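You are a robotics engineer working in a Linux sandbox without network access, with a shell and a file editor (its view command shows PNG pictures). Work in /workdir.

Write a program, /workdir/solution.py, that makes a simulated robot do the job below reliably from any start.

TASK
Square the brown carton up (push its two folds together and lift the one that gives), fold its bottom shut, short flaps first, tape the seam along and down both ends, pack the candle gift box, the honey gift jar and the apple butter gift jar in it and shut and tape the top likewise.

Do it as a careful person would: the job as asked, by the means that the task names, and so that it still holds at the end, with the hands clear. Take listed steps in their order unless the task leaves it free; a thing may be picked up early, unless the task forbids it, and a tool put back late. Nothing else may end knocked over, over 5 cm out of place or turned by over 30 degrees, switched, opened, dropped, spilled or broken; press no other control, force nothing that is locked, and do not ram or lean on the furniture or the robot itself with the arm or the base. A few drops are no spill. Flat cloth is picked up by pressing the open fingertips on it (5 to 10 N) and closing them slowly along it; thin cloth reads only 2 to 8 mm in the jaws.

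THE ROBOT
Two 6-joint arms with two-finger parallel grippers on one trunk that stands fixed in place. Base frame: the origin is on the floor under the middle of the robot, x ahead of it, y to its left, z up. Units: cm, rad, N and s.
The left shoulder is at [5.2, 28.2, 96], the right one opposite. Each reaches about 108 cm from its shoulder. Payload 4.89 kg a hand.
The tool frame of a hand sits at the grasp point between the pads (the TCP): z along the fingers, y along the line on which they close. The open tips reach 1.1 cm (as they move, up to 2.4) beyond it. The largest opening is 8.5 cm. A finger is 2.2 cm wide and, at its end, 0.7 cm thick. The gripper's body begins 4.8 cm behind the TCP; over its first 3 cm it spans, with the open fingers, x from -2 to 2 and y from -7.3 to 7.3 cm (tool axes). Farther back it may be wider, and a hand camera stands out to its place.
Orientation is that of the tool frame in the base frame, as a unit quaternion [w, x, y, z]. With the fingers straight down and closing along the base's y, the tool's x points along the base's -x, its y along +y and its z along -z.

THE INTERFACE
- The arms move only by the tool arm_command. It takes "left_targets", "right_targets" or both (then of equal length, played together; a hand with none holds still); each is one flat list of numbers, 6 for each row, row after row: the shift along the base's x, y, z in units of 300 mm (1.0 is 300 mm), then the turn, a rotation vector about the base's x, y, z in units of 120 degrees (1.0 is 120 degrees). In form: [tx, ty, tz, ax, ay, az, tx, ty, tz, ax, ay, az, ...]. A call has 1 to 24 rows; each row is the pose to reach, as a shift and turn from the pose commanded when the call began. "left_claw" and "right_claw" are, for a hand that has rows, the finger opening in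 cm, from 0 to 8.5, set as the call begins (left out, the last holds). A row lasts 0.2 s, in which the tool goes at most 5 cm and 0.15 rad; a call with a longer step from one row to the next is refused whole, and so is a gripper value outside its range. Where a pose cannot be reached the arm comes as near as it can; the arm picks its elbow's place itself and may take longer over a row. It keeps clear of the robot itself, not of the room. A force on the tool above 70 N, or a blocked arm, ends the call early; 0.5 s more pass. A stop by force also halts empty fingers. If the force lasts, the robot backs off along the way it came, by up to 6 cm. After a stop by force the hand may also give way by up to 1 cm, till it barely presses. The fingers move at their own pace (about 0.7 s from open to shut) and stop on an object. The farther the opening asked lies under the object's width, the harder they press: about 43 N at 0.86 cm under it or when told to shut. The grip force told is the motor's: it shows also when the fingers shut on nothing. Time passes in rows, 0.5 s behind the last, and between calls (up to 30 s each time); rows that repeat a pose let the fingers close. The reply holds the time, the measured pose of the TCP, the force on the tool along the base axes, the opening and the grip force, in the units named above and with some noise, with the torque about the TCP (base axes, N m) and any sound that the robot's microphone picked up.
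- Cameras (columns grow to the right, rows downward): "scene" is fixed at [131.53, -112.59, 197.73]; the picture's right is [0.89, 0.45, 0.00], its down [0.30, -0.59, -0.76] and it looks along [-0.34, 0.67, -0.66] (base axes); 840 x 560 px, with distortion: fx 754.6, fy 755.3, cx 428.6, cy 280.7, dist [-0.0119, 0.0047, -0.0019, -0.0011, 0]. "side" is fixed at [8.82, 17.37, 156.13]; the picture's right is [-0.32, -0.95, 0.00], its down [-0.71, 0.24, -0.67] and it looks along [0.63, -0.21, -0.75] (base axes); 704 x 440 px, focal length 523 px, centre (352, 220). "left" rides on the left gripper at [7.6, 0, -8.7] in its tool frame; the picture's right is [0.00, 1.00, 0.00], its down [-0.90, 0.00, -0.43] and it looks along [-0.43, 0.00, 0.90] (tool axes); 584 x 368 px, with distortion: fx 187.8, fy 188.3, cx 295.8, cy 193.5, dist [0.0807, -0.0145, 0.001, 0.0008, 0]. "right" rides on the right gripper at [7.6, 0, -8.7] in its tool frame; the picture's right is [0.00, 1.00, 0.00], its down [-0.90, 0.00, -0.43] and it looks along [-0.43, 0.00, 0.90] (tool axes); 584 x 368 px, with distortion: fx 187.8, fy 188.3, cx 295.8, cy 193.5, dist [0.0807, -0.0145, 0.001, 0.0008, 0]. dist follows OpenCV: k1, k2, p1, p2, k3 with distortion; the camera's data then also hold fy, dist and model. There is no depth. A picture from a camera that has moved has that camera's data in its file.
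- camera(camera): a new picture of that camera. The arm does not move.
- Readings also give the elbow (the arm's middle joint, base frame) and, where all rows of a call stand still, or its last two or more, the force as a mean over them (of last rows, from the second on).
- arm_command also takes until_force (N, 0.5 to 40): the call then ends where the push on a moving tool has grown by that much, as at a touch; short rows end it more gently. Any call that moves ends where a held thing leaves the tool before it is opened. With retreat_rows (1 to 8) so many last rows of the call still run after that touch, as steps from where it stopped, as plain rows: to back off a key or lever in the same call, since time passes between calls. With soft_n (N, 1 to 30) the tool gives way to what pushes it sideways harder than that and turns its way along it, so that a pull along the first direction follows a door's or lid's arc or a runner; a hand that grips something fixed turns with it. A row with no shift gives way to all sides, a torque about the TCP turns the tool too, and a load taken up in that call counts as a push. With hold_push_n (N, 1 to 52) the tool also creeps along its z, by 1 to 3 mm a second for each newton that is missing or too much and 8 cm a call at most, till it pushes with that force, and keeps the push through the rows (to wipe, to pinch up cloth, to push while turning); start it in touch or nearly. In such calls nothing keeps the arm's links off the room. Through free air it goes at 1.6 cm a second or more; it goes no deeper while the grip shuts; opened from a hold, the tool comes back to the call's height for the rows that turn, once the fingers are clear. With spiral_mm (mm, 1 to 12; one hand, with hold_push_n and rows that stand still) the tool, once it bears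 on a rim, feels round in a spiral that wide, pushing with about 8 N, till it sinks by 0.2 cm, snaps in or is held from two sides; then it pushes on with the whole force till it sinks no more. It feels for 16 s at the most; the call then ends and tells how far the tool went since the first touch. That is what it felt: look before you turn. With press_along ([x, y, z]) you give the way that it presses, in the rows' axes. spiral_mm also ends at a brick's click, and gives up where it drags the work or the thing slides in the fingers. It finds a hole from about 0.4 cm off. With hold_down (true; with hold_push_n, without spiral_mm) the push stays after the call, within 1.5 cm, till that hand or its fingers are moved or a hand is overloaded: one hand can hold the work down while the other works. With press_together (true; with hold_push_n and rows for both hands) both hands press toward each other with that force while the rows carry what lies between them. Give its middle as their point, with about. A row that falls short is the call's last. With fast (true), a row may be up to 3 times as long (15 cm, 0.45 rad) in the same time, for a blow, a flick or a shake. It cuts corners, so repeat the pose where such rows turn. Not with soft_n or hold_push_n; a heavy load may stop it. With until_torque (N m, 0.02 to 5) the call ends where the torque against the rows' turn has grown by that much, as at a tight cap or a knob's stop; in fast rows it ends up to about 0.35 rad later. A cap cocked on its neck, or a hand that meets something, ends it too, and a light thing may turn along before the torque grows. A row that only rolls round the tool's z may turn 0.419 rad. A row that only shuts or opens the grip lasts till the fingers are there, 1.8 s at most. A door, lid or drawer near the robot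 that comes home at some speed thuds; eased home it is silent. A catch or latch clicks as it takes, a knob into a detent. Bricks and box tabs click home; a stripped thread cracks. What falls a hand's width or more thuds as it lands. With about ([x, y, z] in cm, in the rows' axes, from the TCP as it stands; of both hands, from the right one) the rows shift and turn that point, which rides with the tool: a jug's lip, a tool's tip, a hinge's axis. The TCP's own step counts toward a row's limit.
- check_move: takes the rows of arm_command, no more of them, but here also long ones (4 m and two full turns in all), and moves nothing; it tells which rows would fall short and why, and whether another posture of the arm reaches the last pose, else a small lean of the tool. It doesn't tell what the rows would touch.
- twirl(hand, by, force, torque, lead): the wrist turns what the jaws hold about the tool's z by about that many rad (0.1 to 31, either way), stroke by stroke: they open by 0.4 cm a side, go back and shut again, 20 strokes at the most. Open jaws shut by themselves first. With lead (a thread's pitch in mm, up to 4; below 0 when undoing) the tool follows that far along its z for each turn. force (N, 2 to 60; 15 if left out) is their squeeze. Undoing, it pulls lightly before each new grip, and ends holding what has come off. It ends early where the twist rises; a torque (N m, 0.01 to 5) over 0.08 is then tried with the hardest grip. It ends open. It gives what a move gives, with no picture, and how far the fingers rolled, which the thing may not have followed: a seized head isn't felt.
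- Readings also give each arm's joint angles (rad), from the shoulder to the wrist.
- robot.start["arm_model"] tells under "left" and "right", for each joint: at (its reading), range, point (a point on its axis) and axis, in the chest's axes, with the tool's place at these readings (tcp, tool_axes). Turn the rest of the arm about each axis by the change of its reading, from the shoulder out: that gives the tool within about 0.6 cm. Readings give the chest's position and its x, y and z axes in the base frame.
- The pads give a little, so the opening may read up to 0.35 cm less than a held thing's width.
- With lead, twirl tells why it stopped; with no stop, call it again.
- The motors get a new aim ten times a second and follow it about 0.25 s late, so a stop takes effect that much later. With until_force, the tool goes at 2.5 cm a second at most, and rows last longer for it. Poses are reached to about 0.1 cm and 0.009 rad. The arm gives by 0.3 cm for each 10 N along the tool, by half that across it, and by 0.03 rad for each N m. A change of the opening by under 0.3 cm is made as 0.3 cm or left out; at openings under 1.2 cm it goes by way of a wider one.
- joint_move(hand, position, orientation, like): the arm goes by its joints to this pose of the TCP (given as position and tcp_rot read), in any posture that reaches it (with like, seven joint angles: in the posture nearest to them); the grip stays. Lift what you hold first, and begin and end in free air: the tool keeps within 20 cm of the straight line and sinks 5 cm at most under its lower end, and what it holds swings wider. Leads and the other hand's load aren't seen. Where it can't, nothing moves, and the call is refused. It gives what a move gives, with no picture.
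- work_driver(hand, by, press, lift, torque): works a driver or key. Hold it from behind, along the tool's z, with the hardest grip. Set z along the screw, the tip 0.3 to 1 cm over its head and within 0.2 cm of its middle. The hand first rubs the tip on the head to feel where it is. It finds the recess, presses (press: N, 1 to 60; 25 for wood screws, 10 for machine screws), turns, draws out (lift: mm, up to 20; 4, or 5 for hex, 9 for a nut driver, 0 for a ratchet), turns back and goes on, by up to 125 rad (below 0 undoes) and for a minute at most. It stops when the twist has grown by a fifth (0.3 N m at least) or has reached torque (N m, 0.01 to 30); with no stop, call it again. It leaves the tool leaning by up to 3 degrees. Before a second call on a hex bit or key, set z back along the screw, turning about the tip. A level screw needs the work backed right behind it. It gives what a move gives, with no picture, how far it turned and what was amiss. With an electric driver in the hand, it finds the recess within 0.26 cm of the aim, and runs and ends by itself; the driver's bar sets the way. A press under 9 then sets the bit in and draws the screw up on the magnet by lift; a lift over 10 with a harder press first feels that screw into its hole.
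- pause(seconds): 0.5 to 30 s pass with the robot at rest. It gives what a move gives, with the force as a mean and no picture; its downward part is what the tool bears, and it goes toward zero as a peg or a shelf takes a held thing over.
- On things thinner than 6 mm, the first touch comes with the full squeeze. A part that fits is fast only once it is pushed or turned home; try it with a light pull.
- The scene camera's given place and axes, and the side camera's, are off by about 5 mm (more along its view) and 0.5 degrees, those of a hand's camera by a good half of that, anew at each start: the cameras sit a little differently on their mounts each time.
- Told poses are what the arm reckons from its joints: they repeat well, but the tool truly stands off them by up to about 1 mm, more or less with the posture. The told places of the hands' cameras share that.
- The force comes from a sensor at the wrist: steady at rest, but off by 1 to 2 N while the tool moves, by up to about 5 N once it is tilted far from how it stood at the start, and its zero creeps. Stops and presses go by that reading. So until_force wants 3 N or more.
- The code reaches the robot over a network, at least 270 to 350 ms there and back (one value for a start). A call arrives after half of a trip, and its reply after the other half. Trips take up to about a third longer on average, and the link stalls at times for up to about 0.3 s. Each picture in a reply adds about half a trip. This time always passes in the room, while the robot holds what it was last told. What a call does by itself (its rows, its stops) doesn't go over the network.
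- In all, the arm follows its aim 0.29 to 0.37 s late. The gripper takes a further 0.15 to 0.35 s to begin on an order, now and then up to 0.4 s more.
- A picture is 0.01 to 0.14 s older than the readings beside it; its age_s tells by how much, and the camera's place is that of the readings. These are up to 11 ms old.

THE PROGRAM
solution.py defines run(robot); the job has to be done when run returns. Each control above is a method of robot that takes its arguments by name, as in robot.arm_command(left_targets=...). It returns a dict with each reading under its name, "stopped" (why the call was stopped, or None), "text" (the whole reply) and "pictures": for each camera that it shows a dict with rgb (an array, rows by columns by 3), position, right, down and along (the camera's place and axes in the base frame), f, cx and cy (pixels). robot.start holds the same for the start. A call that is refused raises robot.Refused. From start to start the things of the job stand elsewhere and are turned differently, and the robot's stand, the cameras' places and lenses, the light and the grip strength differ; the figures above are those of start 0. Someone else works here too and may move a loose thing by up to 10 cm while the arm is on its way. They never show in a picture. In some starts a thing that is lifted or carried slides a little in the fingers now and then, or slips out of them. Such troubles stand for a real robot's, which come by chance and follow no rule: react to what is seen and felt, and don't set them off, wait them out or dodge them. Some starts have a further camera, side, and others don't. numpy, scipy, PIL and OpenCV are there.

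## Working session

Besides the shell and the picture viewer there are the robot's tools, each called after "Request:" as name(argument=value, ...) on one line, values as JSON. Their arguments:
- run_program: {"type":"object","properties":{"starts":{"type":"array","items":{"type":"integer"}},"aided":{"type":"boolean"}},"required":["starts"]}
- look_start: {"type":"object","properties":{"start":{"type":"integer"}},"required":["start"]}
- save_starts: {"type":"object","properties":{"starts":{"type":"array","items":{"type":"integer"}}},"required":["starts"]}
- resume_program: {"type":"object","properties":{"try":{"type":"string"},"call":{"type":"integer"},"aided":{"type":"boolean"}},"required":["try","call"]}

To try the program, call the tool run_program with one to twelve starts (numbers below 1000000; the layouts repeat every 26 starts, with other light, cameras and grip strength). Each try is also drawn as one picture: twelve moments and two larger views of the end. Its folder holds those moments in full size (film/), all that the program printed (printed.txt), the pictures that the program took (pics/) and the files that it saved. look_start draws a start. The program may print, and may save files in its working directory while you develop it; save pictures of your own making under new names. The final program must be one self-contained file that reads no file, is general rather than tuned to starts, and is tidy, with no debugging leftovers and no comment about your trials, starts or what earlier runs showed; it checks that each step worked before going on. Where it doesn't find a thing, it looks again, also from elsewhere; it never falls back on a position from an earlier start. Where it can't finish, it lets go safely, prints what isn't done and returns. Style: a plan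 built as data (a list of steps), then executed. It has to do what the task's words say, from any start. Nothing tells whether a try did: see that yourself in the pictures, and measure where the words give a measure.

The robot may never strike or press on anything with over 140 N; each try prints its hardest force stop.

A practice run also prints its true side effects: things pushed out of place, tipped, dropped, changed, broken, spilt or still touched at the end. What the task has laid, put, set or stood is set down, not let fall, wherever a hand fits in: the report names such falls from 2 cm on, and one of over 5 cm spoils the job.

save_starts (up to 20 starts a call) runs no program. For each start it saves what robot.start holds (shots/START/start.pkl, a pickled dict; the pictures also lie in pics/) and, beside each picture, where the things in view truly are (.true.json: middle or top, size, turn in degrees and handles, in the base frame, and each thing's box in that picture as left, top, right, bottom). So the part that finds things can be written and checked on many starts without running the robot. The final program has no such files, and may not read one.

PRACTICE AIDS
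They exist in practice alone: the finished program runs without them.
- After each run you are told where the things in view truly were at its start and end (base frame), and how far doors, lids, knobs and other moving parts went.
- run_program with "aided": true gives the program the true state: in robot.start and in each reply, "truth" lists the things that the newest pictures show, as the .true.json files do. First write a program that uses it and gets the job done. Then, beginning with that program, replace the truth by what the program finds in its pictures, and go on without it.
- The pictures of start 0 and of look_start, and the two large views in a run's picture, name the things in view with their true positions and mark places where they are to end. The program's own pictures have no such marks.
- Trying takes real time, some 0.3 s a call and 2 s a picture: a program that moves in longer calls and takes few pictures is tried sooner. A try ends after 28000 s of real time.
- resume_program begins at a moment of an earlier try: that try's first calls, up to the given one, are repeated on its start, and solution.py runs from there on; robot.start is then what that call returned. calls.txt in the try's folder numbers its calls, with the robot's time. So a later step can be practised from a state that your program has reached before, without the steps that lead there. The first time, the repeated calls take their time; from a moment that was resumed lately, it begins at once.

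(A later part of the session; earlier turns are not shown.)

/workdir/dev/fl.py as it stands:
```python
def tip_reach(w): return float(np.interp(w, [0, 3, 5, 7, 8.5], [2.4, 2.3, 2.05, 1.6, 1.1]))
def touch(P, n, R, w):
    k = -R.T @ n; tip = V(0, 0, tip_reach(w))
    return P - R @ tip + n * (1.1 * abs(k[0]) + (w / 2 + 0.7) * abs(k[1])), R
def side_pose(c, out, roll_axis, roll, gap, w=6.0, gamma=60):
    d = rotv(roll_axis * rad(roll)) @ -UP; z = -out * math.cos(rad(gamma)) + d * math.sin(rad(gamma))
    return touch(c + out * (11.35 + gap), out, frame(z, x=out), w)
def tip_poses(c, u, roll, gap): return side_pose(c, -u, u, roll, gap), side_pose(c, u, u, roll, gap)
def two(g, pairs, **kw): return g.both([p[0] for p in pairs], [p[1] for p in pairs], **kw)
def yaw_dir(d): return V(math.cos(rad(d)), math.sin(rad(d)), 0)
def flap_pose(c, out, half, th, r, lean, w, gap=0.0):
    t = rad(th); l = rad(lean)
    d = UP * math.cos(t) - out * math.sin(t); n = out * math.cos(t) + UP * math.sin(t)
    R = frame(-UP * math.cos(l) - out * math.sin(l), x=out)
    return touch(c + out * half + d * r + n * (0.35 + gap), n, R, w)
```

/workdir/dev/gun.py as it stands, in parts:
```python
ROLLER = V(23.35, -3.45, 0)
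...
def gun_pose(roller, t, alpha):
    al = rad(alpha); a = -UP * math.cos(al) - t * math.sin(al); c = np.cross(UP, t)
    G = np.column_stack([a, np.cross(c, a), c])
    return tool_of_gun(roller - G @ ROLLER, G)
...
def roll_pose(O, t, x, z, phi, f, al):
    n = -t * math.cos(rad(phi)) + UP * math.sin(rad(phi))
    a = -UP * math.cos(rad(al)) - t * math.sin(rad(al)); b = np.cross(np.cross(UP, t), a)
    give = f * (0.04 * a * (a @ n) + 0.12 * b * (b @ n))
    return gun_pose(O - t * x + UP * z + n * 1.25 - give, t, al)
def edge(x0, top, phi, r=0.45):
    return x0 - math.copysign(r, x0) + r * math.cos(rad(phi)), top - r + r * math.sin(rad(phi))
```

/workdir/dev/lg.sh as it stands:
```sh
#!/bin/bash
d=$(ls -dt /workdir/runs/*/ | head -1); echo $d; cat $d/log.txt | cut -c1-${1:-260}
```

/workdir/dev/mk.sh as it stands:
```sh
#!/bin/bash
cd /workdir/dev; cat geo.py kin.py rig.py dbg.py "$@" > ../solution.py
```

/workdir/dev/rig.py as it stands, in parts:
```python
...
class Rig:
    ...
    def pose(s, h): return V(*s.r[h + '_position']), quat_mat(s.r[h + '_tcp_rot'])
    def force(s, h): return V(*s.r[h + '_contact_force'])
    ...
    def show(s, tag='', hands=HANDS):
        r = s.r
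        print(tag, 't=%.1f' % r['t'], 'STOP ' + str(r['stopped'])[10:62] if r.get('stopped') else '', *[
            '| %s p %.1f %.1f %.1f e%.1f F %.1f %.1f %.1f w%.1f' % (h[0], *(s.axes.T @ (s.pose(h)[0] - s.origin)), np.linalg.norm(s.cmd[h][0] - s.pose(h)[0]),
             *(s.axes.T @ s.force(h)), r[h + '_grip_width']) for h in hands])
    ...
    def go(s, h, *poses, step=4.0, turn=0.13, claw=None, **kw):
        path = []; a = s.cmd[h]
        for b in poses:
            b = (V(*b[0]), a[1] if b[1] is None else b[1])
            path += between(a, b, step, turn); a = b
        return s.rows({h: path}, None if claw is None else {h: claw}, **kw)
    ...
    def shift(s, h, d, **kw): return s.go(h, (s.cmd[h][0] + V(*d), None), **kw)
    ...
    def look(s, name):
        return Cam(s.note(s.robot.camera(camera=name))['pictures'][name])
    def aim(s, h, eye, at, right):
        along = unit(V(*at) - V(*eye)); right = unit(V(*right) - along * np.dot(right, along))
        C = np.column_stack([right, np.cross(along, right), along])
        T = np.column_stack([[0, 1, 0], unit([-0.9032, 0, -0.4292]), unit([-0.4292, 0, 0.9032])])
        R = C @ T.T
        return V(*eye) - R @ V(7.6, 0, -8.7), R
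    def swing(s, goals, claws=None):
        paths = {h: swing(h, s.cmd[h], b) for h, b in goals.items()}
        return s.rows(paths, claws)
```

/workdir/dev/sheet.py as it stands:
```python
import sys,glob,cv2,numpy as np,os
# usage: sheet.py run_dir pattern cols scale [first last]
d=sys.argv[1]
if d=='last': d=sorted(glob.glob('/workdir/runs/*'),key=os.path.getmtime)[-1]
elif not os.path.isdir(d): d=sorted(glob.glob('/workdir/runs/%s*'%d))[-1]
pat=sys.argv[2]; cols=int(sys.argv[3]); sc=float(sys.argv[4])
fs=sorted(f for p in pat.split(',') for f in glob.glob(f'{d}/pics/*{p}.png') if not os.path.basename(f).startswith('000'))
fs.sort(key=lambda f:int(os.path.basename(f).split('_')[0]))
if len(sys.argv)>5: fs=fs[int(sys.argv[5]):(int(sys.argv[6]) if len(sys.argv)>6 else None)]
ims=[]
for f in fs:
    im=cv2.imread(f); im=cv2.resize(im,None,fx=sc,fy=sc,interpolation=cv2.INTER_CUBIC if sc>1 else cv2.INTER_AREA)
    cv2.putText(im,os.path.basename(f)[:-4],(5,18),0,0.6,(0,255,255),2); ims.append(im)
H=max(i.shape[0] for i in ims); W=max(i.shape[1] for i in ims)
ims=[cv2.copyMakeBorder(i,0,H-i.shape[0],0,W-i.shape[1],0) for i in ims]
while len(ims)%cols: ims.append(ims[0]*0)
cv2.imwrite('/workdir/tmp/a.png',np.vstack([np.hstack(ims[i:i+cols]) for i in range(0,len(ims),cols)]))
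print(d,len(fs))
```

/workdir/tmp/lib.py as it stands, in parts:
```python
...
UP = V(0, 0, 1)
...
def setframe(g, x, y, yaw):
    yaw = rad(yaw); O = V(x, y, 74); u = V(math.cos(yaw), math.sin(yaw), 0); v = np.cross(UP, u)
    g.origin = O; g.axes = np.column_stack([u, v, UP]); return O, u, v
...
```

View /workdir/tmp/a.png

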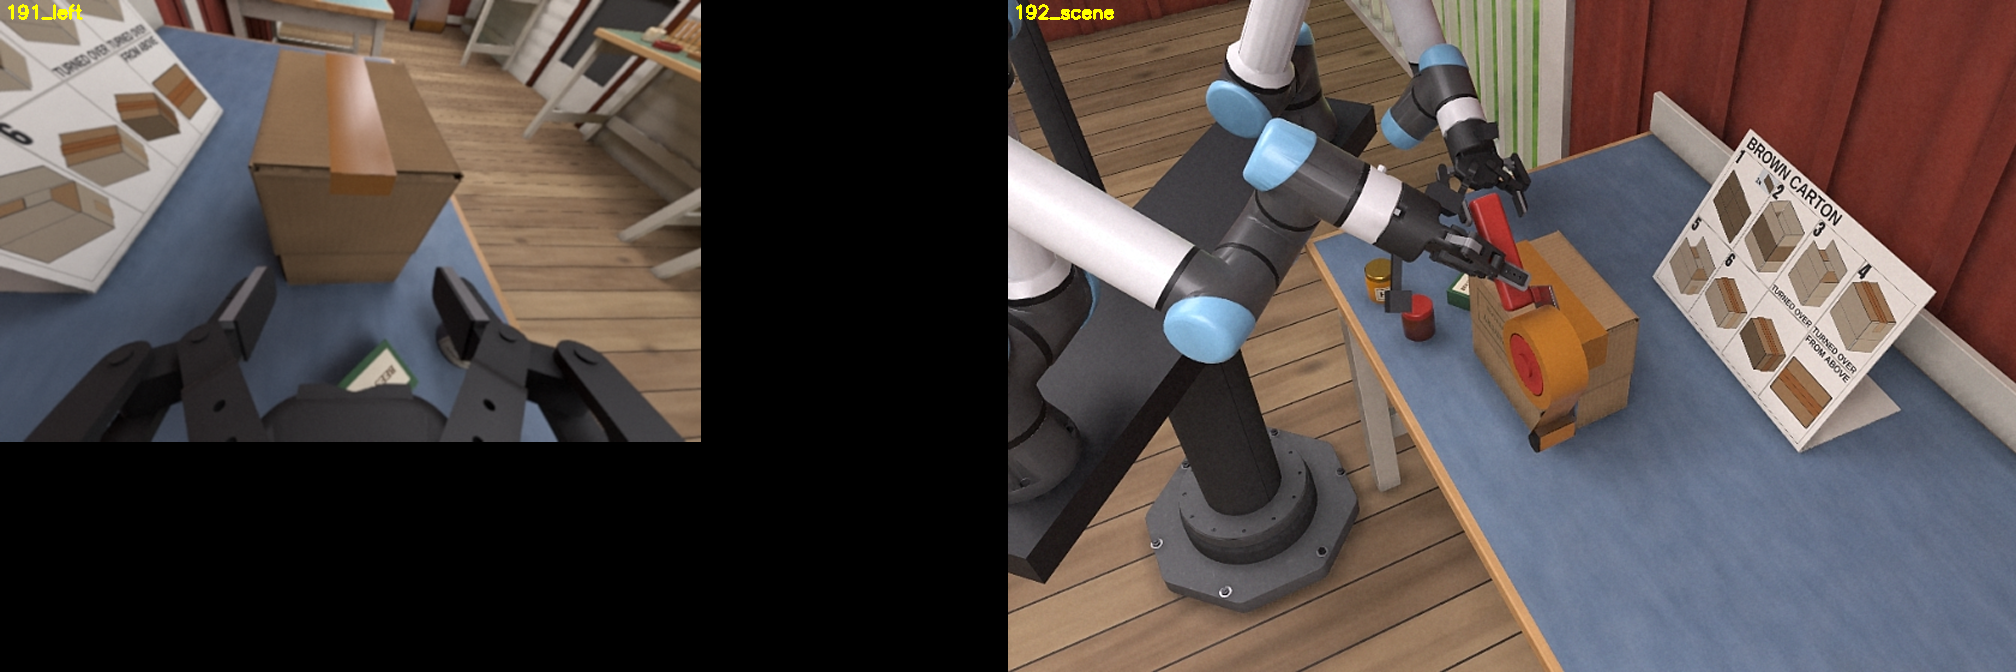

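```bash
cd /workdir; python3 - <<'EOF'
import cv2,numpy as np
a=cv2.imread('runs/035_start18/pics/192_scene.png')
src=np.float32([[618,107],[773,243],[659,376],[537,230]]); dst=np.float32([[0,0],[1260,0],[1260,900],[0,900]])
b=cv2.warpPerspective(a,cv2.getPerspectiveTransform(src,dst),(1260,900),flags=cv2.INTER_CUBIC)
cv2.imwrite('tmp/a.png',b)
EOF
```

```text
(no output)
```

View /workdir/tmp/a.png

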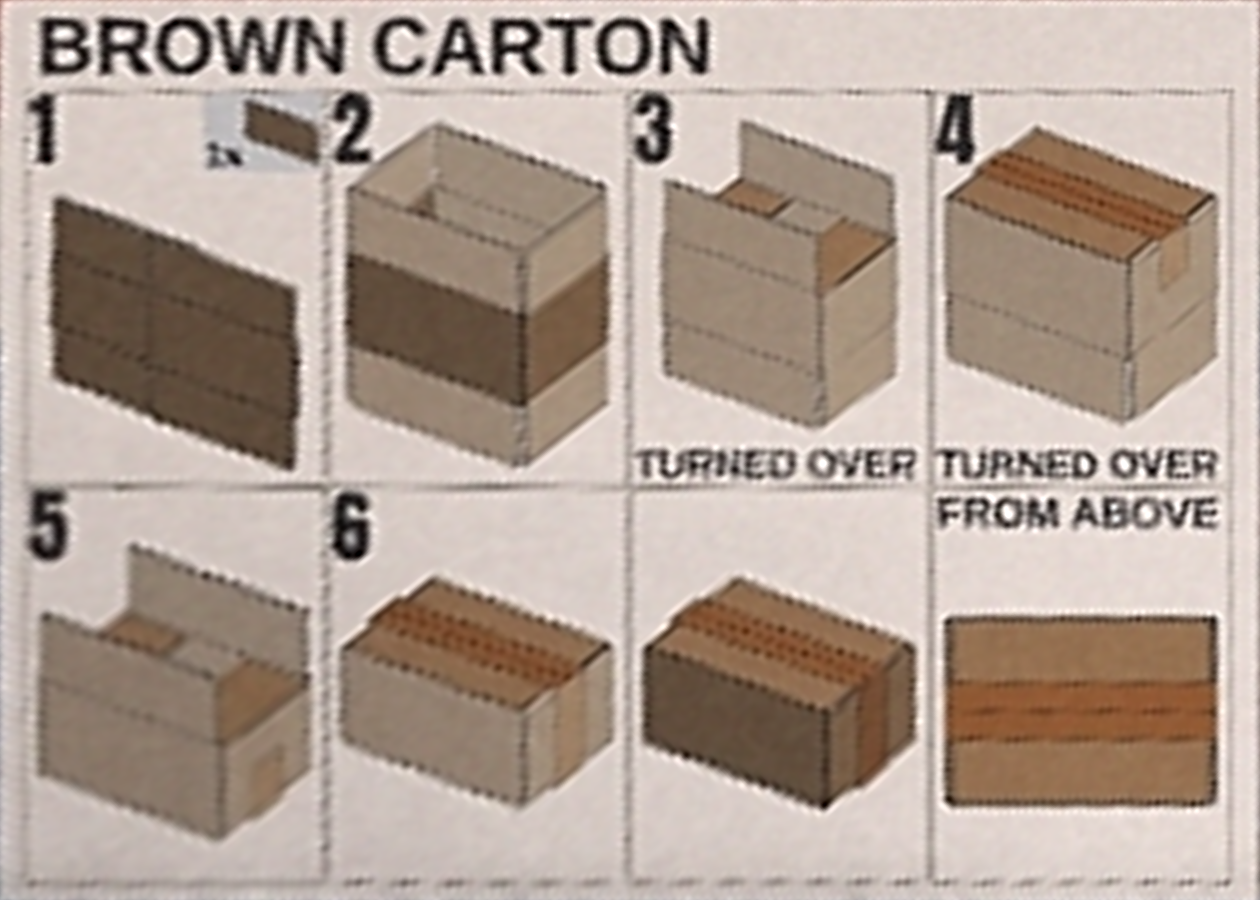

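```bash
cd /workdir/dev
cat > e14.py <<'EOF'
def run(robot):
    g = Rig(robot); O, u, v = setframe(g, 69.9, -1.8, -44)
    top = 18.85; r = 1.25; t = -u
    g.cmd['right'] = (g.pose('right')[0] - UP * 0.4, gun_pose(O, t, 20)[1])
    g.go('right', roll_pose(O, t, -9, top, 90, 5, 45), step=1.0); g.show()
    for phi, al in ((90, 48), (110, 50), (130, 52), (150, 54), (170, 56)):
        g.go('right', roll_pose(O, t, *edge(-11.2, top, phi, 0.8), phi, 4, al), step=0.3); g.show(phi)
    for z in (1.0, 4, 8.4):
        g.go('right', roll_pose(O, t, -11.2, top - z, 180, 5, 56), step=0.5); g.show(z)
    for al in (50, 48, 46, 45, 44, 43, 42, 41, 40, 39, 38):
        r = g.go('right', roll_pose(O, t, -11.2, top - 8.4, 180, 3, al), step=0.4); g.show(al)
        if 'snap' in r['text']: break
    g.shift('right', -u * 4, step=1); g.show(); g.shift('right', UP * 10, step=2)
    g.shift('left', (0, 0, 4), step=1)
    g.shift('right', -v * 14 + u * 40, step=2)
    P = g.aim('left', O - u * 24 + v * 3 + UP * 29, O - u * 11.35 + UP * 12, -v)
    g.go('left', (g.cmd['left'][0] + UP * 8 - u * 15, None)); g.swing({'left': P}, claws={'left': 8.5}); g.show(); g.look('left'); g.look('scene')
EOF
./mk.sh st.py gun.py fl.py e14.py
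```

```text
(no output)
```

Request:
resume_program(try="028_start18", call=121)

```text
start 18: the program ran to its end; ended at 403 s after 29 calls; force stops 0; side effects: gift gun is still touched; picture: runs/036_start18/film.png
truly, at the start (base frame, cm): brown carton middle [72.0, -9.8, 74.2], turned -39.0 degrees; candle gift box middle [52.3, 15.0, 75.6], turned 80.0 degrees; brown carton inside top [68.8, -13.6, 81.8], turned -39.0 degrees; honey gift jar middle [37.5, 8.6, 77.0], turned 74.0 degrees; apple butter gift jar middle [46.7, 2.0, 77.0], turned -151.0 degrees; brown carton left bottom flap middle [63.6, -14.5, 74.8], turned to 0.0 degrees (shut 90.0, open 0.0); brown carton front bottom flap middle [66.0, -17.0, 74.2], turned to 0.0 degrees (shut 90.0, open 0.0); brown carton left top flap middle [75.0, -0.6, 74.8], turned to 0.0 degrees (shut 90.0, open 0.0); brown carton back bottom flap middle [77.6, -26.5, 75.1], turned to 0.0 degrees (shut 90.0, open 0.0); brown carton front top flap middle [77.9, -2.5, 74.2], turned to 0.0 degrees (shut 90.0, open 0.0); brown carton left wall middle [69.3, -7.5, 74.8], turned to 2.0 degrees (shut 90.0, open 0.0); brown carton right bottom flap middle [80.6, -28.5, 74.4], turned to -0.0 degrees (shut 90.0, open 0.0); leaflet middle [102.3, 16.4, 87.3], turned -49.0 degrees
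truly, at the end (base frame, cm): brown carton middle [65.0, -7.5, 87.1], turned -43.0 degrees; candle gift box middle [52.3, 15.0, 75.6], turned 80.0 degrees; brown carton inside top [70.2, -1.9, 92.1], turned -43.0 degrees; honey gift jar middle [37.5, 8.6, 77.0], turned 74.0 degrees; apple butter gift jar middle [46.7, 2.0, 77.0], turned -151.0 degrees; red tape gun middle [74.0, -25.2, 108.8], turned -44.0 degrees; brown carton left wall middle [62.0, 5.7, 87.1], turned to 90.0 degrees (shut 90.0, open 0.0); brown carton left bottom flap middle [64.8, 3.1, 92.3], turned to 90.0 degrees (shut 90.0, open 0.0); brown carton left top flap middle [62.0, 5.7, 78.2], turned to -0.0 degrees (shut 90.0, open 0.0); brown carton back bottom flap middle [72.9, 0.9, 92.7], turned to 90.3 degrees (shut 90.0, open 0.0); brown carton front bottom flap middle [67.6, -4.8, 92.7], turned to 90.2 degrees (shut 90.0, open 0.0); brown carton back wall middle [75.5, 3.7, 87.1], turned to 90.0 degrees (shut 90.0, open 0.0); brown carton back top flap middle [75.4, 3.6, 77.8], turned to 1.5 degrees (shut 90.0, open 0.0); brown carton right bottom flap middle [75.6, -6.9, 92.3], turned to 90.0 degrees (shut 90.0, open 0.0); brown carton front top flap middle [65.0, -7.5, 77.8], turned to 0.8 degrees (shut 90.0, open 0.0); brown carton right wall middle [78.4, -9.5, 87.1], turned to 90.0 degrees (shut 90.0, open 0.0)
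truly, parts that move: brown carton left bottom flap turns from 90 (shut) to 0 (open) degrees: 0 at the start, 0 to 90 on the way, 90 at the end; brown carton front bottom flap turns from 90 (shut) to 0 (open) degrees: 0 at the start, 0 to 90.3 on the way, 90.2 at the end; brown carton left top flap turns from 90 (shut) to 0 (open) degrees: 0 at the start, 0 to 0 on the way, -0 at the end; brown carton back bottom flap turns from 90 (shut) to 0 (open) degrees: 0 at the start, 0 to 90.3 on the way, 90.3 at the end; brown carton front top flap turns from 90 (shut) to 0 (open) degrees: 0 at the start, 0 to 1.2 on the way, 0.8 at the end; brown carton left wall turns from 90 (shut) to 0 (open) degrees: 2 at the start, 2 to 90 on the way, 90 at the end; brown carton right bottom flap turns from 90 (shut) to 0 (open) degrees: -0 at the start, -0 to 90 on the way, 90 at the end; brown carton right wall turns from 90 (shut) to 0 (open) degrees: 89.9 at the start, 89.9 to 90 on the way, 90 at the end
```

```bash
cd /workdir; dev/lg.sh 170; python3 dev/sheet.py last scene,left 2 1
```

```text
/workdir/runs/036_start18/
   !! ['heard: rip']
 t=346.2  | l p -5.4 7.5 20.8 e0.0 F -1.0 1.6 13.3 w0.0 | r p -20.8 -0.3 36.2 e0.1 F 2.4 -1.8 0.8 w2.2
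   !! ['heard: rip']
90 t=349.0  | l p -5.4 7.5 20.8 e0.0 F -1.3 1.2 13.4 w0.0 | r p -23.0 -0.3 35.6 e0.1 F 2.4 -1.7 2.0 w2.2
110 t=350.9  | l p -5.4 7.5 20.8 e0.0 F -1.5 1.5 13.9 w0.0 | r p -24.2 -0.4 35.2 e0.1 F 2.6 -1.5 2.3 w2.2
130 t=352.9  | l p -5.4 7.5 20.8 e0.0 F -1.0 1.5 13.6 w0.0 | r p -25.3 -0.4 34.4 e0.1 F 0.0 -1.6 1.8 w2.2
150 t=354.8  | l p -5.4 7.5 20.8 e0.0 F -0.8 1.6 13.5 w0.0 | r p -26.1 -0.4 33.6 e0.2 F -0.6 -1.0 3.2 w2.2
   !! ['heard: rip']
170 t=356.8  | l p -5.3 7.5 20.8 e0.0 F -1.1 1.3 13.9 w0.0 | r p -26.7 -0.4 32.4 e0.1 F 1.2 -1.8 -3.5 w2.2
1.0 t=358.0  | l p -5.3 7.5 20.8 e0.0 F -1.0 1.4 13.8 w0.0 | r p -26.7 -0.3 31.9 e0.1 F -0.6 -1.3 -3.2 w2.2
4 t=360.1  | l p -5.3 7.5 20.8 e0.0 F -0.8 1.4 13.8 w0.0 | r p -26.7 -0.4 28.9 e0.1 F -0.3 -1.6 -3.5 w2.2
8.4 t=362.9  | l p -5.3 7.5 20.8 e0.0 F -1.1 1.4 13.7 w0.0 | r p -26.7 -0.3 24.6 e0.1 F -0.2 -1.5 -3.6 w2.2
50 t=365.0  | l p -5.3 7.5 20.8 e0.0 F -0.5 1.4 13.7 w0.0 | r p -25.3 -0.4 25.9 e0.1 F -0.0 -1.6 -4.4 w2.2
48 t=366.6  | l p -5.3 7.5 20.8 e0.0 F -1.0 1.7 13.6 w0.0 | r p -24.7 -0.3 26.5 e0.1 F -1.2 -1.9 -4.5 w2.2
46 t=367.9  | l p -5.3 7.5 20.8 e0.0 F 0.8 1.8 13.6 w0.0 | r p -24.4 -0.4 26.9 e0.3 F -5.3 -1.0 -1.4 w2.2
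45 t=369.1  | l p -5.3 7.5 20.8 e0.1 F 2.4 1.7 13.1 w0.0 | r p -24.2 -0.4 27.2 e0.4 F -7.5 -1.3 -0.6 w2.2
44 t=370.3  | l p -5.3 7.5 20.8 e0.1 F 3.2 2.4 12.9 w0.0 | r p -23.9 -0.4 27.5 e0.5 F -9.4 -2.4 0.7 w2.2
43 t=371.5  | l p -5.2 7.5 20.8 e0.1 F 5.1 2.8 12.4 w0.0 | r p -23.7 -0.4 27.6 e0.5 F -11.1 -1.9 1.3 w2.2
42 t=372.7  | l p -5.2 7.5 20.8 e0.2 F 5.6 2.3 12.5 w0.0 | r p -23.5 -0.5 27.9 e0.6 F -10.8 -1.4 1.3 w2.2
41 t=373.9  | l p -5.2 7.5 20.8 e0.2 F 6.1 2.7 12.3 w0.0 | r p -23.3 -0.5 28.1 e0.7 F -13.4 -2.8 3.4 w2.2
40 t=375.1  | l p -5.2 7.5 20.8 e0.2 F 7.7 3.3 12.0 w0.0 | r p -23.0 -0.5 28.4 e0.8 F -15.3 -3.4 4.8 w2.2
39 t=376.3  | l p -5.1 7.5 20.8 e0.2 F 9.0 3.4 12.1 w0.0 | r p -22.7 -0.5 28.6 e0.8 F -15.5 -3.8 4.1 w2.2
38 t=377.5  | l p -5.1 7.5 20.8 e0.2 F 8.8 3.5 11.5 w0.0 | r p -22.5 -0.5 28.8 e1.0 F -16.5 -2.8 5.2 w2.2
 t=379.2  | l p -5.2 7.5 20.8 e0.2 F 6.2 1.5 13.0 w0.0 | r p -25.7 -0.4 28.3 e0.1 F 2.4 -1.5 -3.9 w2.2
   !! ['heard: snap']
   !! ['left hand out of reach, approached as far as the arm can: row 5 (row 5: joint 6 at its end (1 is at the shoulder); short by 2.1 cm and 0.017 rad)']
 t=401.5  | l p -19.9 1.4 18.3 e0.1 F 1.8 0.7 -2.1 w8.5 | r p 14.3 -14.4 38.3 e0.1 F 1.6 -1.2 -4.1 w2.2
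/workdir/runs/036_start18 2
```

View /workdir/tmp/a.png

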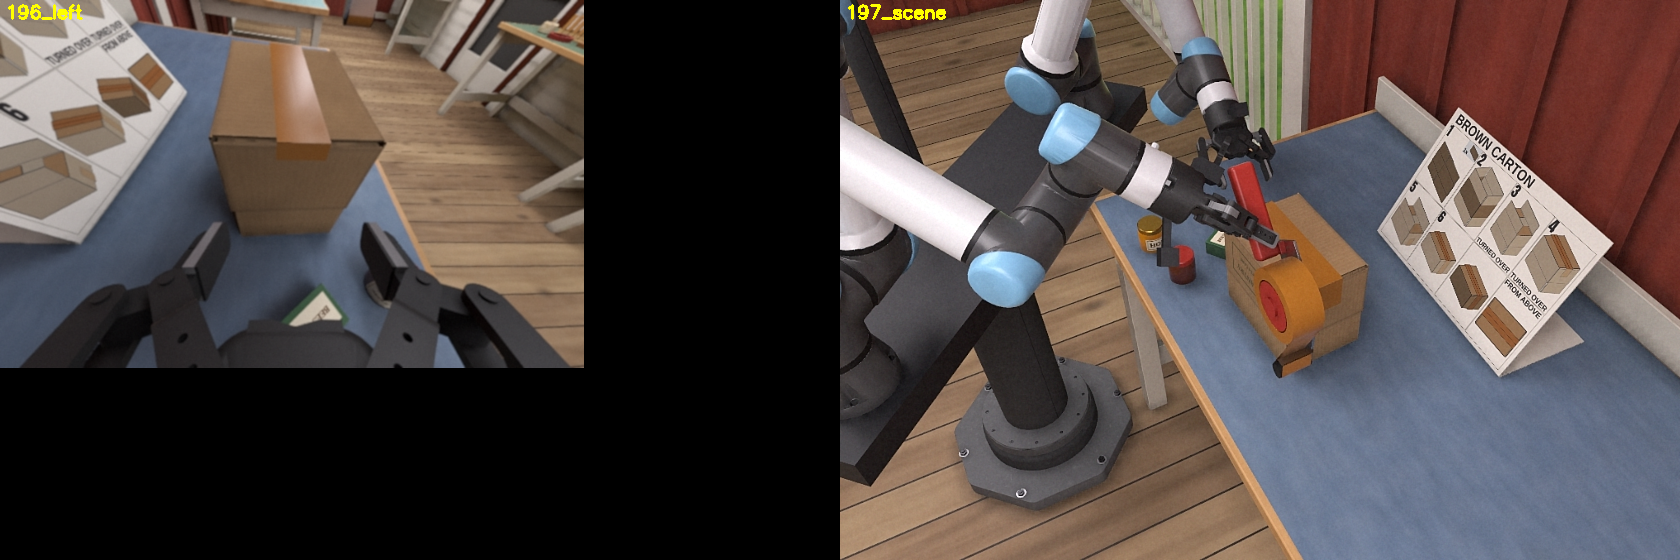

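```bash
cd /workdir/dev; cat > e14.py <<'EOF'
def run(robot):
    g = Rig(robot); O, u, v = setframe(g, 69.9, -1.8, -44)
    top = 18.85; r = 1.25; t = -u
    g.cmd['right'] = (g.pose('right')[0] - UP * 0.4, gun_pose(O, t, 20)[1])
    g.go('right', roll_pose(O, t, -9, top, 90, 6, 45), step=1.0); g.show()
    for phi, al in ((90, 48), (110, 50), (130, 52), (150, 54), (170, 56)):
        g.go('right', roll_pose(O, t, *edge(-11.15, top, phi, 0.6), phi, 4, al), step=0.3); g.show(phi)
    x = -11.05
    for z in (1.0, 2, 3, 4.5, 6, 7):
        g.go('right', roll_pose(O, t, x, top - z, 180, 6, 56), *[roll_pose(O, t, x, top - z, 180, 6, 56)] * 3, step=0.5); g.show((z, x))
        x += 0.05 * (6 - (2.0 - g.force('right') @ u))
    for al in (52, 48, 46, 44, 43, 42, 41, 40, 39, 38):
        r = g.go('right', roll_pose(O, t, x, top - 7, 180, 3, al), step=0.4); g.show(al)
        if 'snap' in r['text']: break
    g.shift('right', -u * 4, step=1); g.show(); g.shift('right', UP * 10, step=2)
    g.shift('left', (0, 0, 4), step=1)
    g.shift('right', -v * 14 + u * 40, step=2)
    P = g.aim('left', O - u * 24 + v * 3 + UP * 29, O - u * 11.35 + UP * 12, -v)
    g.go('left', (g.cmd['left'][0] + UP * 8 - u * 15, None)); g.swing({'left': P}, claws={'left': 8.5}); g.show(); g.look('left'); g.look('scene')
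EOF
./mk.sh st.py gun.py fl.py e14.py
```

```text
(no output)
```

Request:
resume_program(try="028_start18", call=121)

```text
start 18: the program ran to its end; ended at 410 s after 31 calls; force stops 0; side effects: gift gun is still touched; picture: runs/037_start18/film.png
truly, at the start (base frame, cm): brown carton middle [72.0, -9.8, 74.2], turned -39.0 degrees; candle gift box middle [52.3, 15.0, 75.6], turned 80.0 degrees; brown carton inside top [68.8, -13.6, 81.8], turned -39.0 degrees; honey gift jar middle [37.5, 8.6, 77.0], turned 74.0 degrees; apple butter gift jar middle [46.7, 2.0, 77.0], turned -151.0 degrees; brown carton left bottom flap middle [63.6, -14.5, 74.8], turned to 0.0 degrees (shut 90.0, open 0.0); brown carton front bottom flap middle [66.0, -17.0, 74.2], turned to 0.0 degrees (shut 90.0, open 0.0); brown carton left top flap middle [75.0, -0.6, 74.8], turned to 0.0 degrees (shut 90.0, open 0.0); brown carton back bottom flap middle [77.6, -26.5, 75.1], turned to 0.0 degrees (shut 90.0, open 0.0); brown carton front top flap middle [77.9, -2.5, 74.2], turned to 0.0 degrees (shut 90.0, open 0.0); brown carton left wall middle [69.3, -7.5, 74.8], turned to 2.0 degrees (shut 90.0, open 0.0); brown carton right bottom flap middle [80.6, -28.5, 74.4], turned to -0.0 degrees (shut 90.0, open 0.0); leaflet middle [102.3, 16.4, 87.3], turned -49.0 degrees
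truly, at the end (base frame, cm): brown carton middle [64.9, -7.5, 87.1], turned -43.0 degrees; candle gift box middle [52.3, 15.0, 75.6], turned 80.0 degrees; brown carton inside top [70.1, -1.9, 92.1], turned -43.0 degrees; honey gift jar middle [37.5, 8.6, 77.0], turned 74.0 degrees; apple butter gift jar middle [46.7, 2.0, 77.0], turned -151.0 degrees; red tape gun middle [72.9, -23.7, 110.4], turned -46.0 degrees; brown carton left wall middle [62.0, 5.8, 87.1], turned to 89.9 degrees (shut 90.0, open 0.0); brown carton left bottom flap middle [64.8, 3.2, 92.3], turned to 90.0 degrees (shut 90.0, open 0.0); brown carton left top flap middle [62.0, 5.8, 78.2], turned to -0.0 degrees (shut 90.0, open 0.0); brown carton back bottom flap middle [72.8, 1.0, 92.7], turned to 90.3 degrees (shut 90.0, open 0.0); brown carton front bottom flap middle [67.5, -4.7, 92.7], turned to 90.2 degrees (shut 90.0, open 0.0); brown carton back wall middle [75.4, 3.8, 87.1], turned to 90.1 degrees (shut 90.0, open 0.0); brown carton back top flap middle [75.4, 3.7, 77.8], turned to 0.8 degrees (shut 90.0, open 0.0); brown carton right bottom flap middle [75.5, -6.9, 92.3], turned to 90.0 degrees (shut 90.0, open 0.0); brown carton front top flap middle [65.0, -7.4, 77.8], turned to 1.0 degrees (shut 90.0, open 0.0); brown carton right wall middle [78.4, -9.5, 87.1], turned to 89.9 degrees (shut 90.0, open 0.0)
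truly, parts that move: brown carton left bottom flap turns from 90 (shut) to 0 (open) degrees: 0 at the start, 0 to 90 on the way, 90 at the end; brown carton front bottom flap turns from 90 (shut) to 0 (open) degrees: 0 at the start, 0 to 90.3 on the way, 90.2 at the end; brown carton left top flap turns from 90 (shut) to 0 (open) degrees: 0 at the start, 0 to 0 on the way, -0 at the end; brown carton back bottom flap turns from 90 (shut) to 0 (open) degrees: 0 at the start, 0 to 90.3 on the way, 90.3 at the end; brown carton front top flap turns from 90 (shut) to 0 (open) degrees: 0 at the start, 0 to 1.2 on the way, 1 at the end; brown carton left wall turns from 90 (shut) to 0 (open) degrees: 2 at the start, 2 to 89.9 on the way, 89.9 at the end; brown carton right bottom flap turns from 90 (shut) to 0 (open) degrees: -0 at the start, -0 to 90 on the way, 90 at the end; brown carton right wall turns from 90 (shut) to 0 (open) degrees: 89.9 at the start, 89.9 to 89.9 on the way, 89.9 at the end
```

```bash
cd /workdir; dev/lg.sh 170; python3 dev/sheet.py last left 2 1.5
```

```text
/workdir/runs/037_start18/
   !! ['heard: rip']
 t=346.2  | l p -5.4 7.5 20.8 e0.0 F -0.7 1.1 13.4 w0.0 | r p -20.9 -0.3 36.2 e0.1 F 2.2 -1.5 1.4 w2.2
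   !! ['heard: rip']
90 t=348.8  | l p -5.4 7.5 20.8 e0.0 F -1.3 1.0 13.5 w0.0 | r p -23.2 -0.3 35.6 e0.1 F 2.4 -1.9 0.7 w2.2
110 t=351.5  | l p -5.4 7.5 20.8 e0.0 F -1.3 1.3 13.7 w0.0 | r p -24.2 -0.4 35.1 e0.0 F 0.9 -1.6 2.3 w2.2
130 t=353.3  | l p -5.4 7.5 20.8 e0.0 F -1.0 1.1 13.4 w0.0 | r p -25.3 -0.4 34.4 e0.1 F -2.9 -0.9 0.3 w2.2
150 t=355.1  | l p -5.4 7.5 20.8 e0.0 F -0.8 1.4 13.2 w0.0 | r p -26.2 -0.3 33.6 e0.2 F -1.3 -1.1 2.9 w2.2
170 t=356.9  | l p -5.3 7.5 20.8 e0.0 F -0.1 1.6 13.3 w0.0 | r p -26.9 -0.3 32.8 e0.3 F -3.5 -2.3 8.1 w2.2
(1.0, -11.05) t=358.8  | l p -5.3 7.5 20.8 e0.0 F 1.1 2.2 12.4 w0.0 | r p -27.0 -0.5 32.6 e0.8 F -12.0 -1.3 16.7 w2.2
(2, np.float64(-11.448710002230689)) t=361.0  | l p -5.4 7.5 20.8 e0.0 F 1.7 1.6 12.2 w0.0 | r p -27.6 -0.6 32.0 e1.2 F -15.0 -0.4 23.7 w2.2
(3, np.float64(-11.998746068500434)) t=363.1  | l p -5.3 7.5 20.8 e0.1 F 2.0 1.1 12.2 w0.0 | r p -28.2 -0.6 31.2 e1.4 F -16.2 -0.1 24.9 w2.4
(4.5, np.float64(-12.608568539155584)) t=365.5  | l p -5.2 7.4 20.8 e0.1 F 6.2 1.1 11.1 w0.0 | r p -29.0 -0.6 29.6 e1.5 F -20.1 -0.5 25.0 w2.8
(6, np.float64(-13.413247683318303)) t=367.9  | l p -5.2 7.5 20.8 e0.1 F 3.5 1.7 12.9 w0.0 | r p -28.7 -0.3 26.9 e0.2 F 2.4 -1.6 -3.6 w2.2
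(7, np.float64(-13.094415317443884)) t=370.1  | l p -5.2 7.5 20.8 e0.1 F 3.5 1.7 13.1 w0.0 | r p -28.5 -0.3 26.0 e0.1 F 2.2 -2.0 -3.7 w2.2
52 t=371.9  | l p -5.2 7.5 20.8 e0.1 F 3.1 1.8 13.1 w0.0 | r p -27.3 -0.3 26.8 e0.1 F 1.8 -1.9 -4.3 w2.2
48 t=373.7  | l p -5.2 7.5 20.8 e0.1 F 3.1 1.8 12.9 w0.0 | r p -26.2 -0.3 27.7 e0.2 F 1.7 -1.7 -4.3 w2.2
46 t=375.1  | l p -5.2 7.5 20.8 e0.1 F 3.1 1.9 13.2 w0.0 | r p -25.6 -0.3 28.2 e0.2 F 1.8 -1.3 -4.3 w2.2
44 t=376.4  | l p -5.2 7.5 20.8 e0.1 F 2.9 1.6 13.2 w0.0 | r p -25.0 -0.4 28.6 e0.1 F 1.5 -1.4 -4.1 w2.2
43 t=377.7  | l p -5.2 7.5 20.8 e0.1 F 3.1 1.8 13.1 w0.0 | r p -24.7 -0.3 28.8 e0.1 F 1.7 -1.6 -4.1 w2.2
42 t=378.9  | l p -5.2 7.5 20.8 e0.1 F 2.8 2.0 13.1 w0.0 | r p -24.4 -0.4 28.9 e0.1 F 1.5 -1.2 -3.9 w2.2
41 t=380.0  | l p -5.2 7.5 20.8 e0.1 F 3.1 1.6 13.3 w0.0 | r p -24.1 -0.3 29.1 e0.2 F 1.6 -1.2 -4.2 w2.2
40 t=381.2  | l p -5.2 7.5 20.8 e0.1 F 3.1 1.9 13.2 w0.0 | r p -23.8 -0.3 29.3 e0.1 F 2.0 -1.0 -4.3 w2.2
39 t=382.4  | l p -5.2 7.5 20.8 e0.1 F 3.0 1.6 13.3 w0.0 | r p -23.5 -0.3 29.4 e0.2 F 1.7 -1.1 -3.9 w2.2
38 t=383.7  | l p -5.2 7.5 20.8 e0.1 F 3.1 1.8 13.5 w0.0 | r p -23.2 -0.4 29.6 e0.2 F 1.5 -1.4 -4.1 w2.2
 t=385.5  | l p -5.2 7.5 20.8 e0.1 F 3.4 1.5 12.9 w0.0 | r p -27.3 -0.4 29.6 e0.1 F 2.3 -1.4 -4.1 w2.2
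   !! ['heard: snap']
   !! ['left hand out of reach, approached as far as the arm can: row 5 (row 5: joint 6 at its end (1 is at the shoulder); short by 2.1 cm and 0.017 rad)']
 t=408.5  | l p -19.8 1.5 18.3 e0.1 F 1.6 0.8 -2.9 w8.5 | r p 12.7 -14.3 39.7 e0.1 F 1.7 -1.2 -4.0 w2.2
/workdir/runs/037_start18 1
```

View /workdir/tmp/a.png

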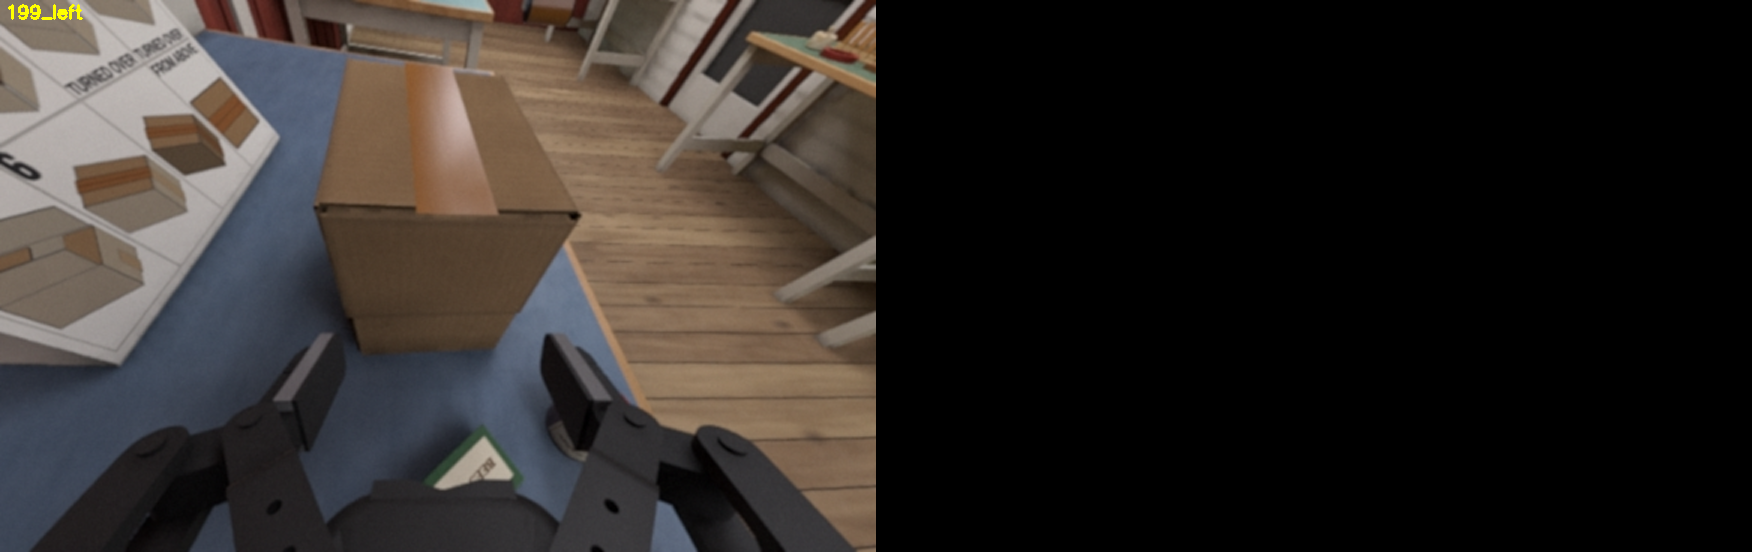

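```bash
cd /workdir/dev; cat > e14.py <<'EOF'
def run(robot):
    g = Rig(robot); O, u, v = setframe(g, 69.9, -1.8, -44)
    top = 18.85; r = 1.25; t = -u
    g.cmd['right'] = (g.pose('right')[0] - UP * 0.4, gun_pose(O, t, 20)[1])
    g.go('right', roll_pose(O, t, -10.6, top, 90, 6, 35), step=1.0); g.show()
    g.go('right', *[roll_pose(O, t, *edge(-11.5, top + 0.1, phi, 0.2), phi, 0, al) for phi, al in ((90, 38), (120, 44), (150, 50), (180, 56))], roll_pose(O, t, -11.5, top - 1.4, 180, 0, 56), step=0.4); g.show()
    f0 = g.force('right') @ u
    x = -11.15
    for z in (1.4, 1.4, 2.4, 3.5, 5, 6, 7):
        g.go('right', roll_pose(O, t, x, top - z, 180, 6, 56), step=0.5); g.show((z, round(x, 2)))
        x += 0.05 * (6 - (f0 - g.force('right') @ u))
    for al in (52, 48, 46, 44, 43, 42, 41, 40, 39, 38):
        r = g.go('right', roll_pose(O, t, x, top - 7, 180, 3, al), step=0.4); g.show(al)
        if 'snap' in r['text']: break
    g.shift('right', -u * 4, step=1); g.show(); g.shift('right', UP * 10, step=2)
    g.shift('left', (0, 0, 4), step=1)
    g.shift('right', -v * 14 + u * 40, step=2)
    P = g.aim('left', O - u * 24 + v * 3 + UP * 29, O - u * 11.35 + UP * 12, -v)
    g.go('left', (g.cmd['left'][0] + UP * 8 - u * 15, None)); g.swing({'left': P}, claws={'left': 8.5}); g.show(); g.look('left'); g.look('scene')
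EOF
./mk.sh st.py gun.py fl.py e14.py
```

```text
(no output)
```

Request:
resume_program(try="028_start18", call=121)

```text
start 18: the program ran to its end; ended at 403 s after 29 calls; force stops 0; side effects: gift gun is still touched; picture: runs/038_start18/film.png
truly, at the start (base frame, cm): brown carton middle [72.0, -9.8, 74.2], turned -39.0 degrees; candle gift box middle [52.3, 15.0, 75.6], turned 80.0 degrees; brown carton inside top [68.8, -13.6, 81.8], turned -39.0 degrees; honey gift jar middle [37.5, 8.6, 77.0], turned 74.0 degrees; apple butter gift jar middle [46.7, 2.0, 77.0], turned -151.0 degrees; brown carton left bottom flap middle [63.6, -14.5, 74.8], turned to 0.0 degrees (shut 90.0, open 0.0); brown carton front bottom flap middle [66.0, -17.0, 74.2], turned to 0.0 degrees (shut 90.0, open 0.0); brown carton left top flap middle [75.0, -0.6, 74.8], turned to 0.0 degrees (shut 90.0, open 0.0); brown carton back bottom flap middle [77.6, -26.5, 75.1], turned to 0.0 degrees (shut 90.0, open 0.0); brown carton front top flap middle [77.9, -2.5, 74.2], turned to 0.0 degrees (shut 90.0, open 0.0); brown carton left wall middle [69.3, -7.5, 74.8], turned to 2.0 degrees (shut 90.0, open 0.0); brown carton right bottom flap middle [80.6, -28.5, 74.4], turned to -0.0 degrees (shut 90.0, open 0.0); leaflet middle [102.3, 16.4, 87.3], turned -49.0 degrees
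truly, at the end (base frame, cm): brown carton middle [64.8, -7.4, 87.1], turned -43.0 degrees; candle gift box middle [52.3, 15.0, 75.6], turned 80.0 degrees; brown carton inside top [70.0, -1.8, 92.1], turned -43.0 degrees; honey gift jar middle [37.5, 8.6, 77.0], turned 74.0 degrees; apple butter gift jar middle [46.7, 2.0, 77.0], turned -151.0 degrees; red tape gun middle [74.2, -25.2, 110.1], turned -44.0 degrees; brown carton left wall middle [61.9, 5.9, 87.1], turned to 90.0 degrees (shut 90.0, open 0.0); brown carton left bottom flap middle [64.7, 3.3, 92.3], turned to 90.0 degrees (shut 90.0, open 0.0); brown carton left top flap middle [61.9, 5.9, 78.2], turned to -0.0 degrees (shut 90.0, open 0.0); brown carton back bottom flap middle [72.7, 1.0, 92.7], turned to 90.3 degrees (shut 90.0, open 0.0); brown carton front bottom flap middle [67.4, -4.6, 92.7], turned to 90.2 degrees (shut 90.0, open 0.0); brown carton back wall middle [75.3, 3.8, 87.1], turned to 90.0 degrees (shut 90.0, open 0.0); brown carton back top flap middle [75.3, 3.7, 77.8], turned to 1.4 degrees (shut 90.0, open 0.0); brown carton front top flap middle [64.8, -7.4, 77.8], turned to 0.6 degrees (shut 90.0, open 0.0); brown carton right bottom flap middle [75.4, -6.9, 92.3], turned to 90.0 degrees (shut 90.0, open 0.0); brown carton right wall middle [78.2, -9.5, 87.1], turned to 90.0 degrees (shut 90.0, open 0.0)
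truly, parts that move: brown carton left bottom flap turns from 90 (shut) to 0 (open) degrees: 0 at the start, 0 to 90 on the way, 90 at the end; brown carton front bottom flap turns from 90 (shut) to 0 (open) degrees: 0 at the start, 0 to 90.3 on the way, 90.2 at the end; brown carton left top flap turns from 90 (shut) to 0 (open) degrees: 0 at the start, 0 to 0 on the way, -0 at the end; brown carton back bottom flap turns from 90 (shut) to 0 (open) degrees: 0 at the start, 0 to 90.3 on the way, 90.3 at the end; brown carton front top flap turns from 90 (shut) to 0 (open) degrees: 0 at the start, 0 to 1.2 on the way, 0.6 at the end; brown carton left wall turns from 90 (shut) to 0 (open) degrees: 2 at the start, 2 to 90 on the way, 90 at the end; brown carton right bottom flap turns from 90 (shut) to 0 (open) degrees: -0 at the start, -0 to 90 on the way, 90 at the end; brown carton right wall turns from 90 (shut) to 0 (open) degrees: 89.9 at the start, 89.9 to 90 on the way, 90 at the end
```

```bash
cd /workdir; dev/lg.sh 170; python3 dev/sheet.py last left 1 1.5
```

```text
/workdir/runs/038_start18/
   !! ['heard: rip, rip']
 t=345.9  | l p -5.4 7.5 20.8 e0.0 F -0.8 1.1 13.4 w0.0 | r p -19.5 -0.3 38.1 e0.2 F 2.5 -0.8 1.9 w2.2
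 t=354.0  | l p -5.4 7.5 20.8 e0.0 F -1.6 1.4 13.9 w0.0 | r p -27.3 -0.3 31.4 e0.1 F 2.0 -1.6 -3.9 w2.2
   !! ['heard: rip']
(1.4, -11.15) t=355.4  | l p -5.3 7.5 20.8 e0.0 F -1.1 1.7 13.9 w0.0 | r p -26.7 -0.4 31.5 e0.2 F -3.3 -1.5 -3.3 w2.2
(1.4, np.float64(-11.11)) t=356.6  | l p -5.3 7.5 20.8 e0.0 F -0.8 1.4 13.7 w0.0 | r p -26.7 -0.4 31.5 e0.2 F -3.3 -1.4 -3.5 w2.2
   !! ['heard: rip']
(2.4, np.float64(-11.07)) t=358.1  | l p -5.3 7.5 20.8 e0.0 F -0.2 1.3 13.6 w0.0 | r p -26.7 -0.4 30.7 e0.2 F -4.3 -1.5 -2.8 w2.2
(3.5, np.float64(-11.08)) t=359.7  | l p -5.3 7.5 20.8 e0.0 F 0.1 1.5 13.5 w0.0 | r p -26.7 -0.3 29.5 e0.2 F -3.5 -1.7 -2.8 w2.2
   !! ['heard: rip']
(5, np.float64(-11.06)) t=361.4  | l p -5.3 7.5 20.8 e0.0 F 0.4 1.3 13.6 w0.0 | r p -26.6 -0.3 28.0 e0.2 F -3.6 -1.5 -2.5 w2.2
(6, np.float64(-11.03)) t=363.1  | l p -5.3 7.5 20.8 e0.0 F 0.6 1.5 13.6 w0.0 | r p -26.6 -0.4 27.0 e0.2 F -4.3 -0.9 -3.5 w2.2
(7, np.float64(-11.04)) t=364.7  | l p -5.3 7.5 20.8 e0.0 F 1.0 1.9 13.4 w0.0 | r p -26.6 -0.4 26.0 e0.2 F -4.4 -1.9 -3.2 w2.2
52 t=366.2  | l p -5.3 7.5 20.8 e0.0 F 0.2 1.7 13.5 w0.0 | r p -25.8 -0.3 26.9 e0.2 F -1.8 -1.6 -4.0 w2.2
48 t=368.1  | l p -5.3 7.5 20.8 e0.0 F 0.3 1.8 13.5 w0.0 | r p -24.6 -0.3 27.7 e0.2 F -2.2 -1.4 -4.0 w2.2
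46 t=369.4  | l p -5.3 7.5 20.8 e0.0 F 0.2 1.6 13.8 w0.0 | r p -24.1 -0.4 28.2 e0.2 F -1.0 -1.4 -4.6 w2.2
44 t=370.8  | l p -5.3 7.5 20.8 e0.0 F 1.0 1.7 13.4 w0.0 | r p -23.6 -0.4 28.7 e0.2 F -3.9 -1.3 -2.6 w2.2
43 t=371.9  | l p -5.3 7.5 20.8 e0.0 F 1.0 1.9 13.2 w0.0 | r p -23.3 -0.3 29.0 e0.3 F -6.2 -1.1 -1.1 w2.2
42 t=373.1  | l p -5.3 7.5 20.8 e0.1 F 1.9 1.9 13.1 w0.0 | r p -23.1 -0.4 29.2 e0.4 F -6.8 -1.2 -0.4 w2.2
41 t=374.3  | l p -5.2 7.5 20.8 e0.1 F 3.2 1.6 12.8 w0.0 | r p -22.9 -0.4 29.4 e0.4 F -8.5 -1.1 0.1 w2.2
40 t=375.5  | l p -5.2 7.5 20.8 e0.1 F 4.1 2.2 12.5 w0.0 | r p -22.6 -0.4 29.6 e0.5 F -10.7 -2.6 1.2 w2.2
39 t=376.7  | l p -5.2 7.5 20.8 e0.2 F 5.3 1.5 12.1 w0.0 | r p -22.3 -0.4 29.8 e0.5 F -11.3 -1.3 2.2 w2.2
38 t=377.9  | l p -5.2 7.5 20.8 e0.2 F 5.3 2.2 12.6 w0.0 | r p -22.1 -0.4 30.0 e0.6 F -11.3 -1.4 2.4 w2.2
 t=379.8  | l p -5.2 7.5 20.8 e0.2 F 3.9 1.6 13.3 w0.0 | r p -25.5 -0.3 29.7 e0.1 F 2.2 -1.2 -4.1 w2.2
   !! ['heard: snap']
   !! ['left hand out of reach, approached as far as the arm can: row 5 (row 5: joint 6 at its end (1 is at the shoulder); short by 2.1 cm and 0.017 rad)']
 t=401.8  | l p -19.9 1.5 18.3 e0.1 F 1.9 1.0 -2.0 w8.5 | r p 14.5 -14.3 39.7 e0.1 F 2.0 -1.0 -3.9 w2.2
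/workdir/runs/038_start18 1
```

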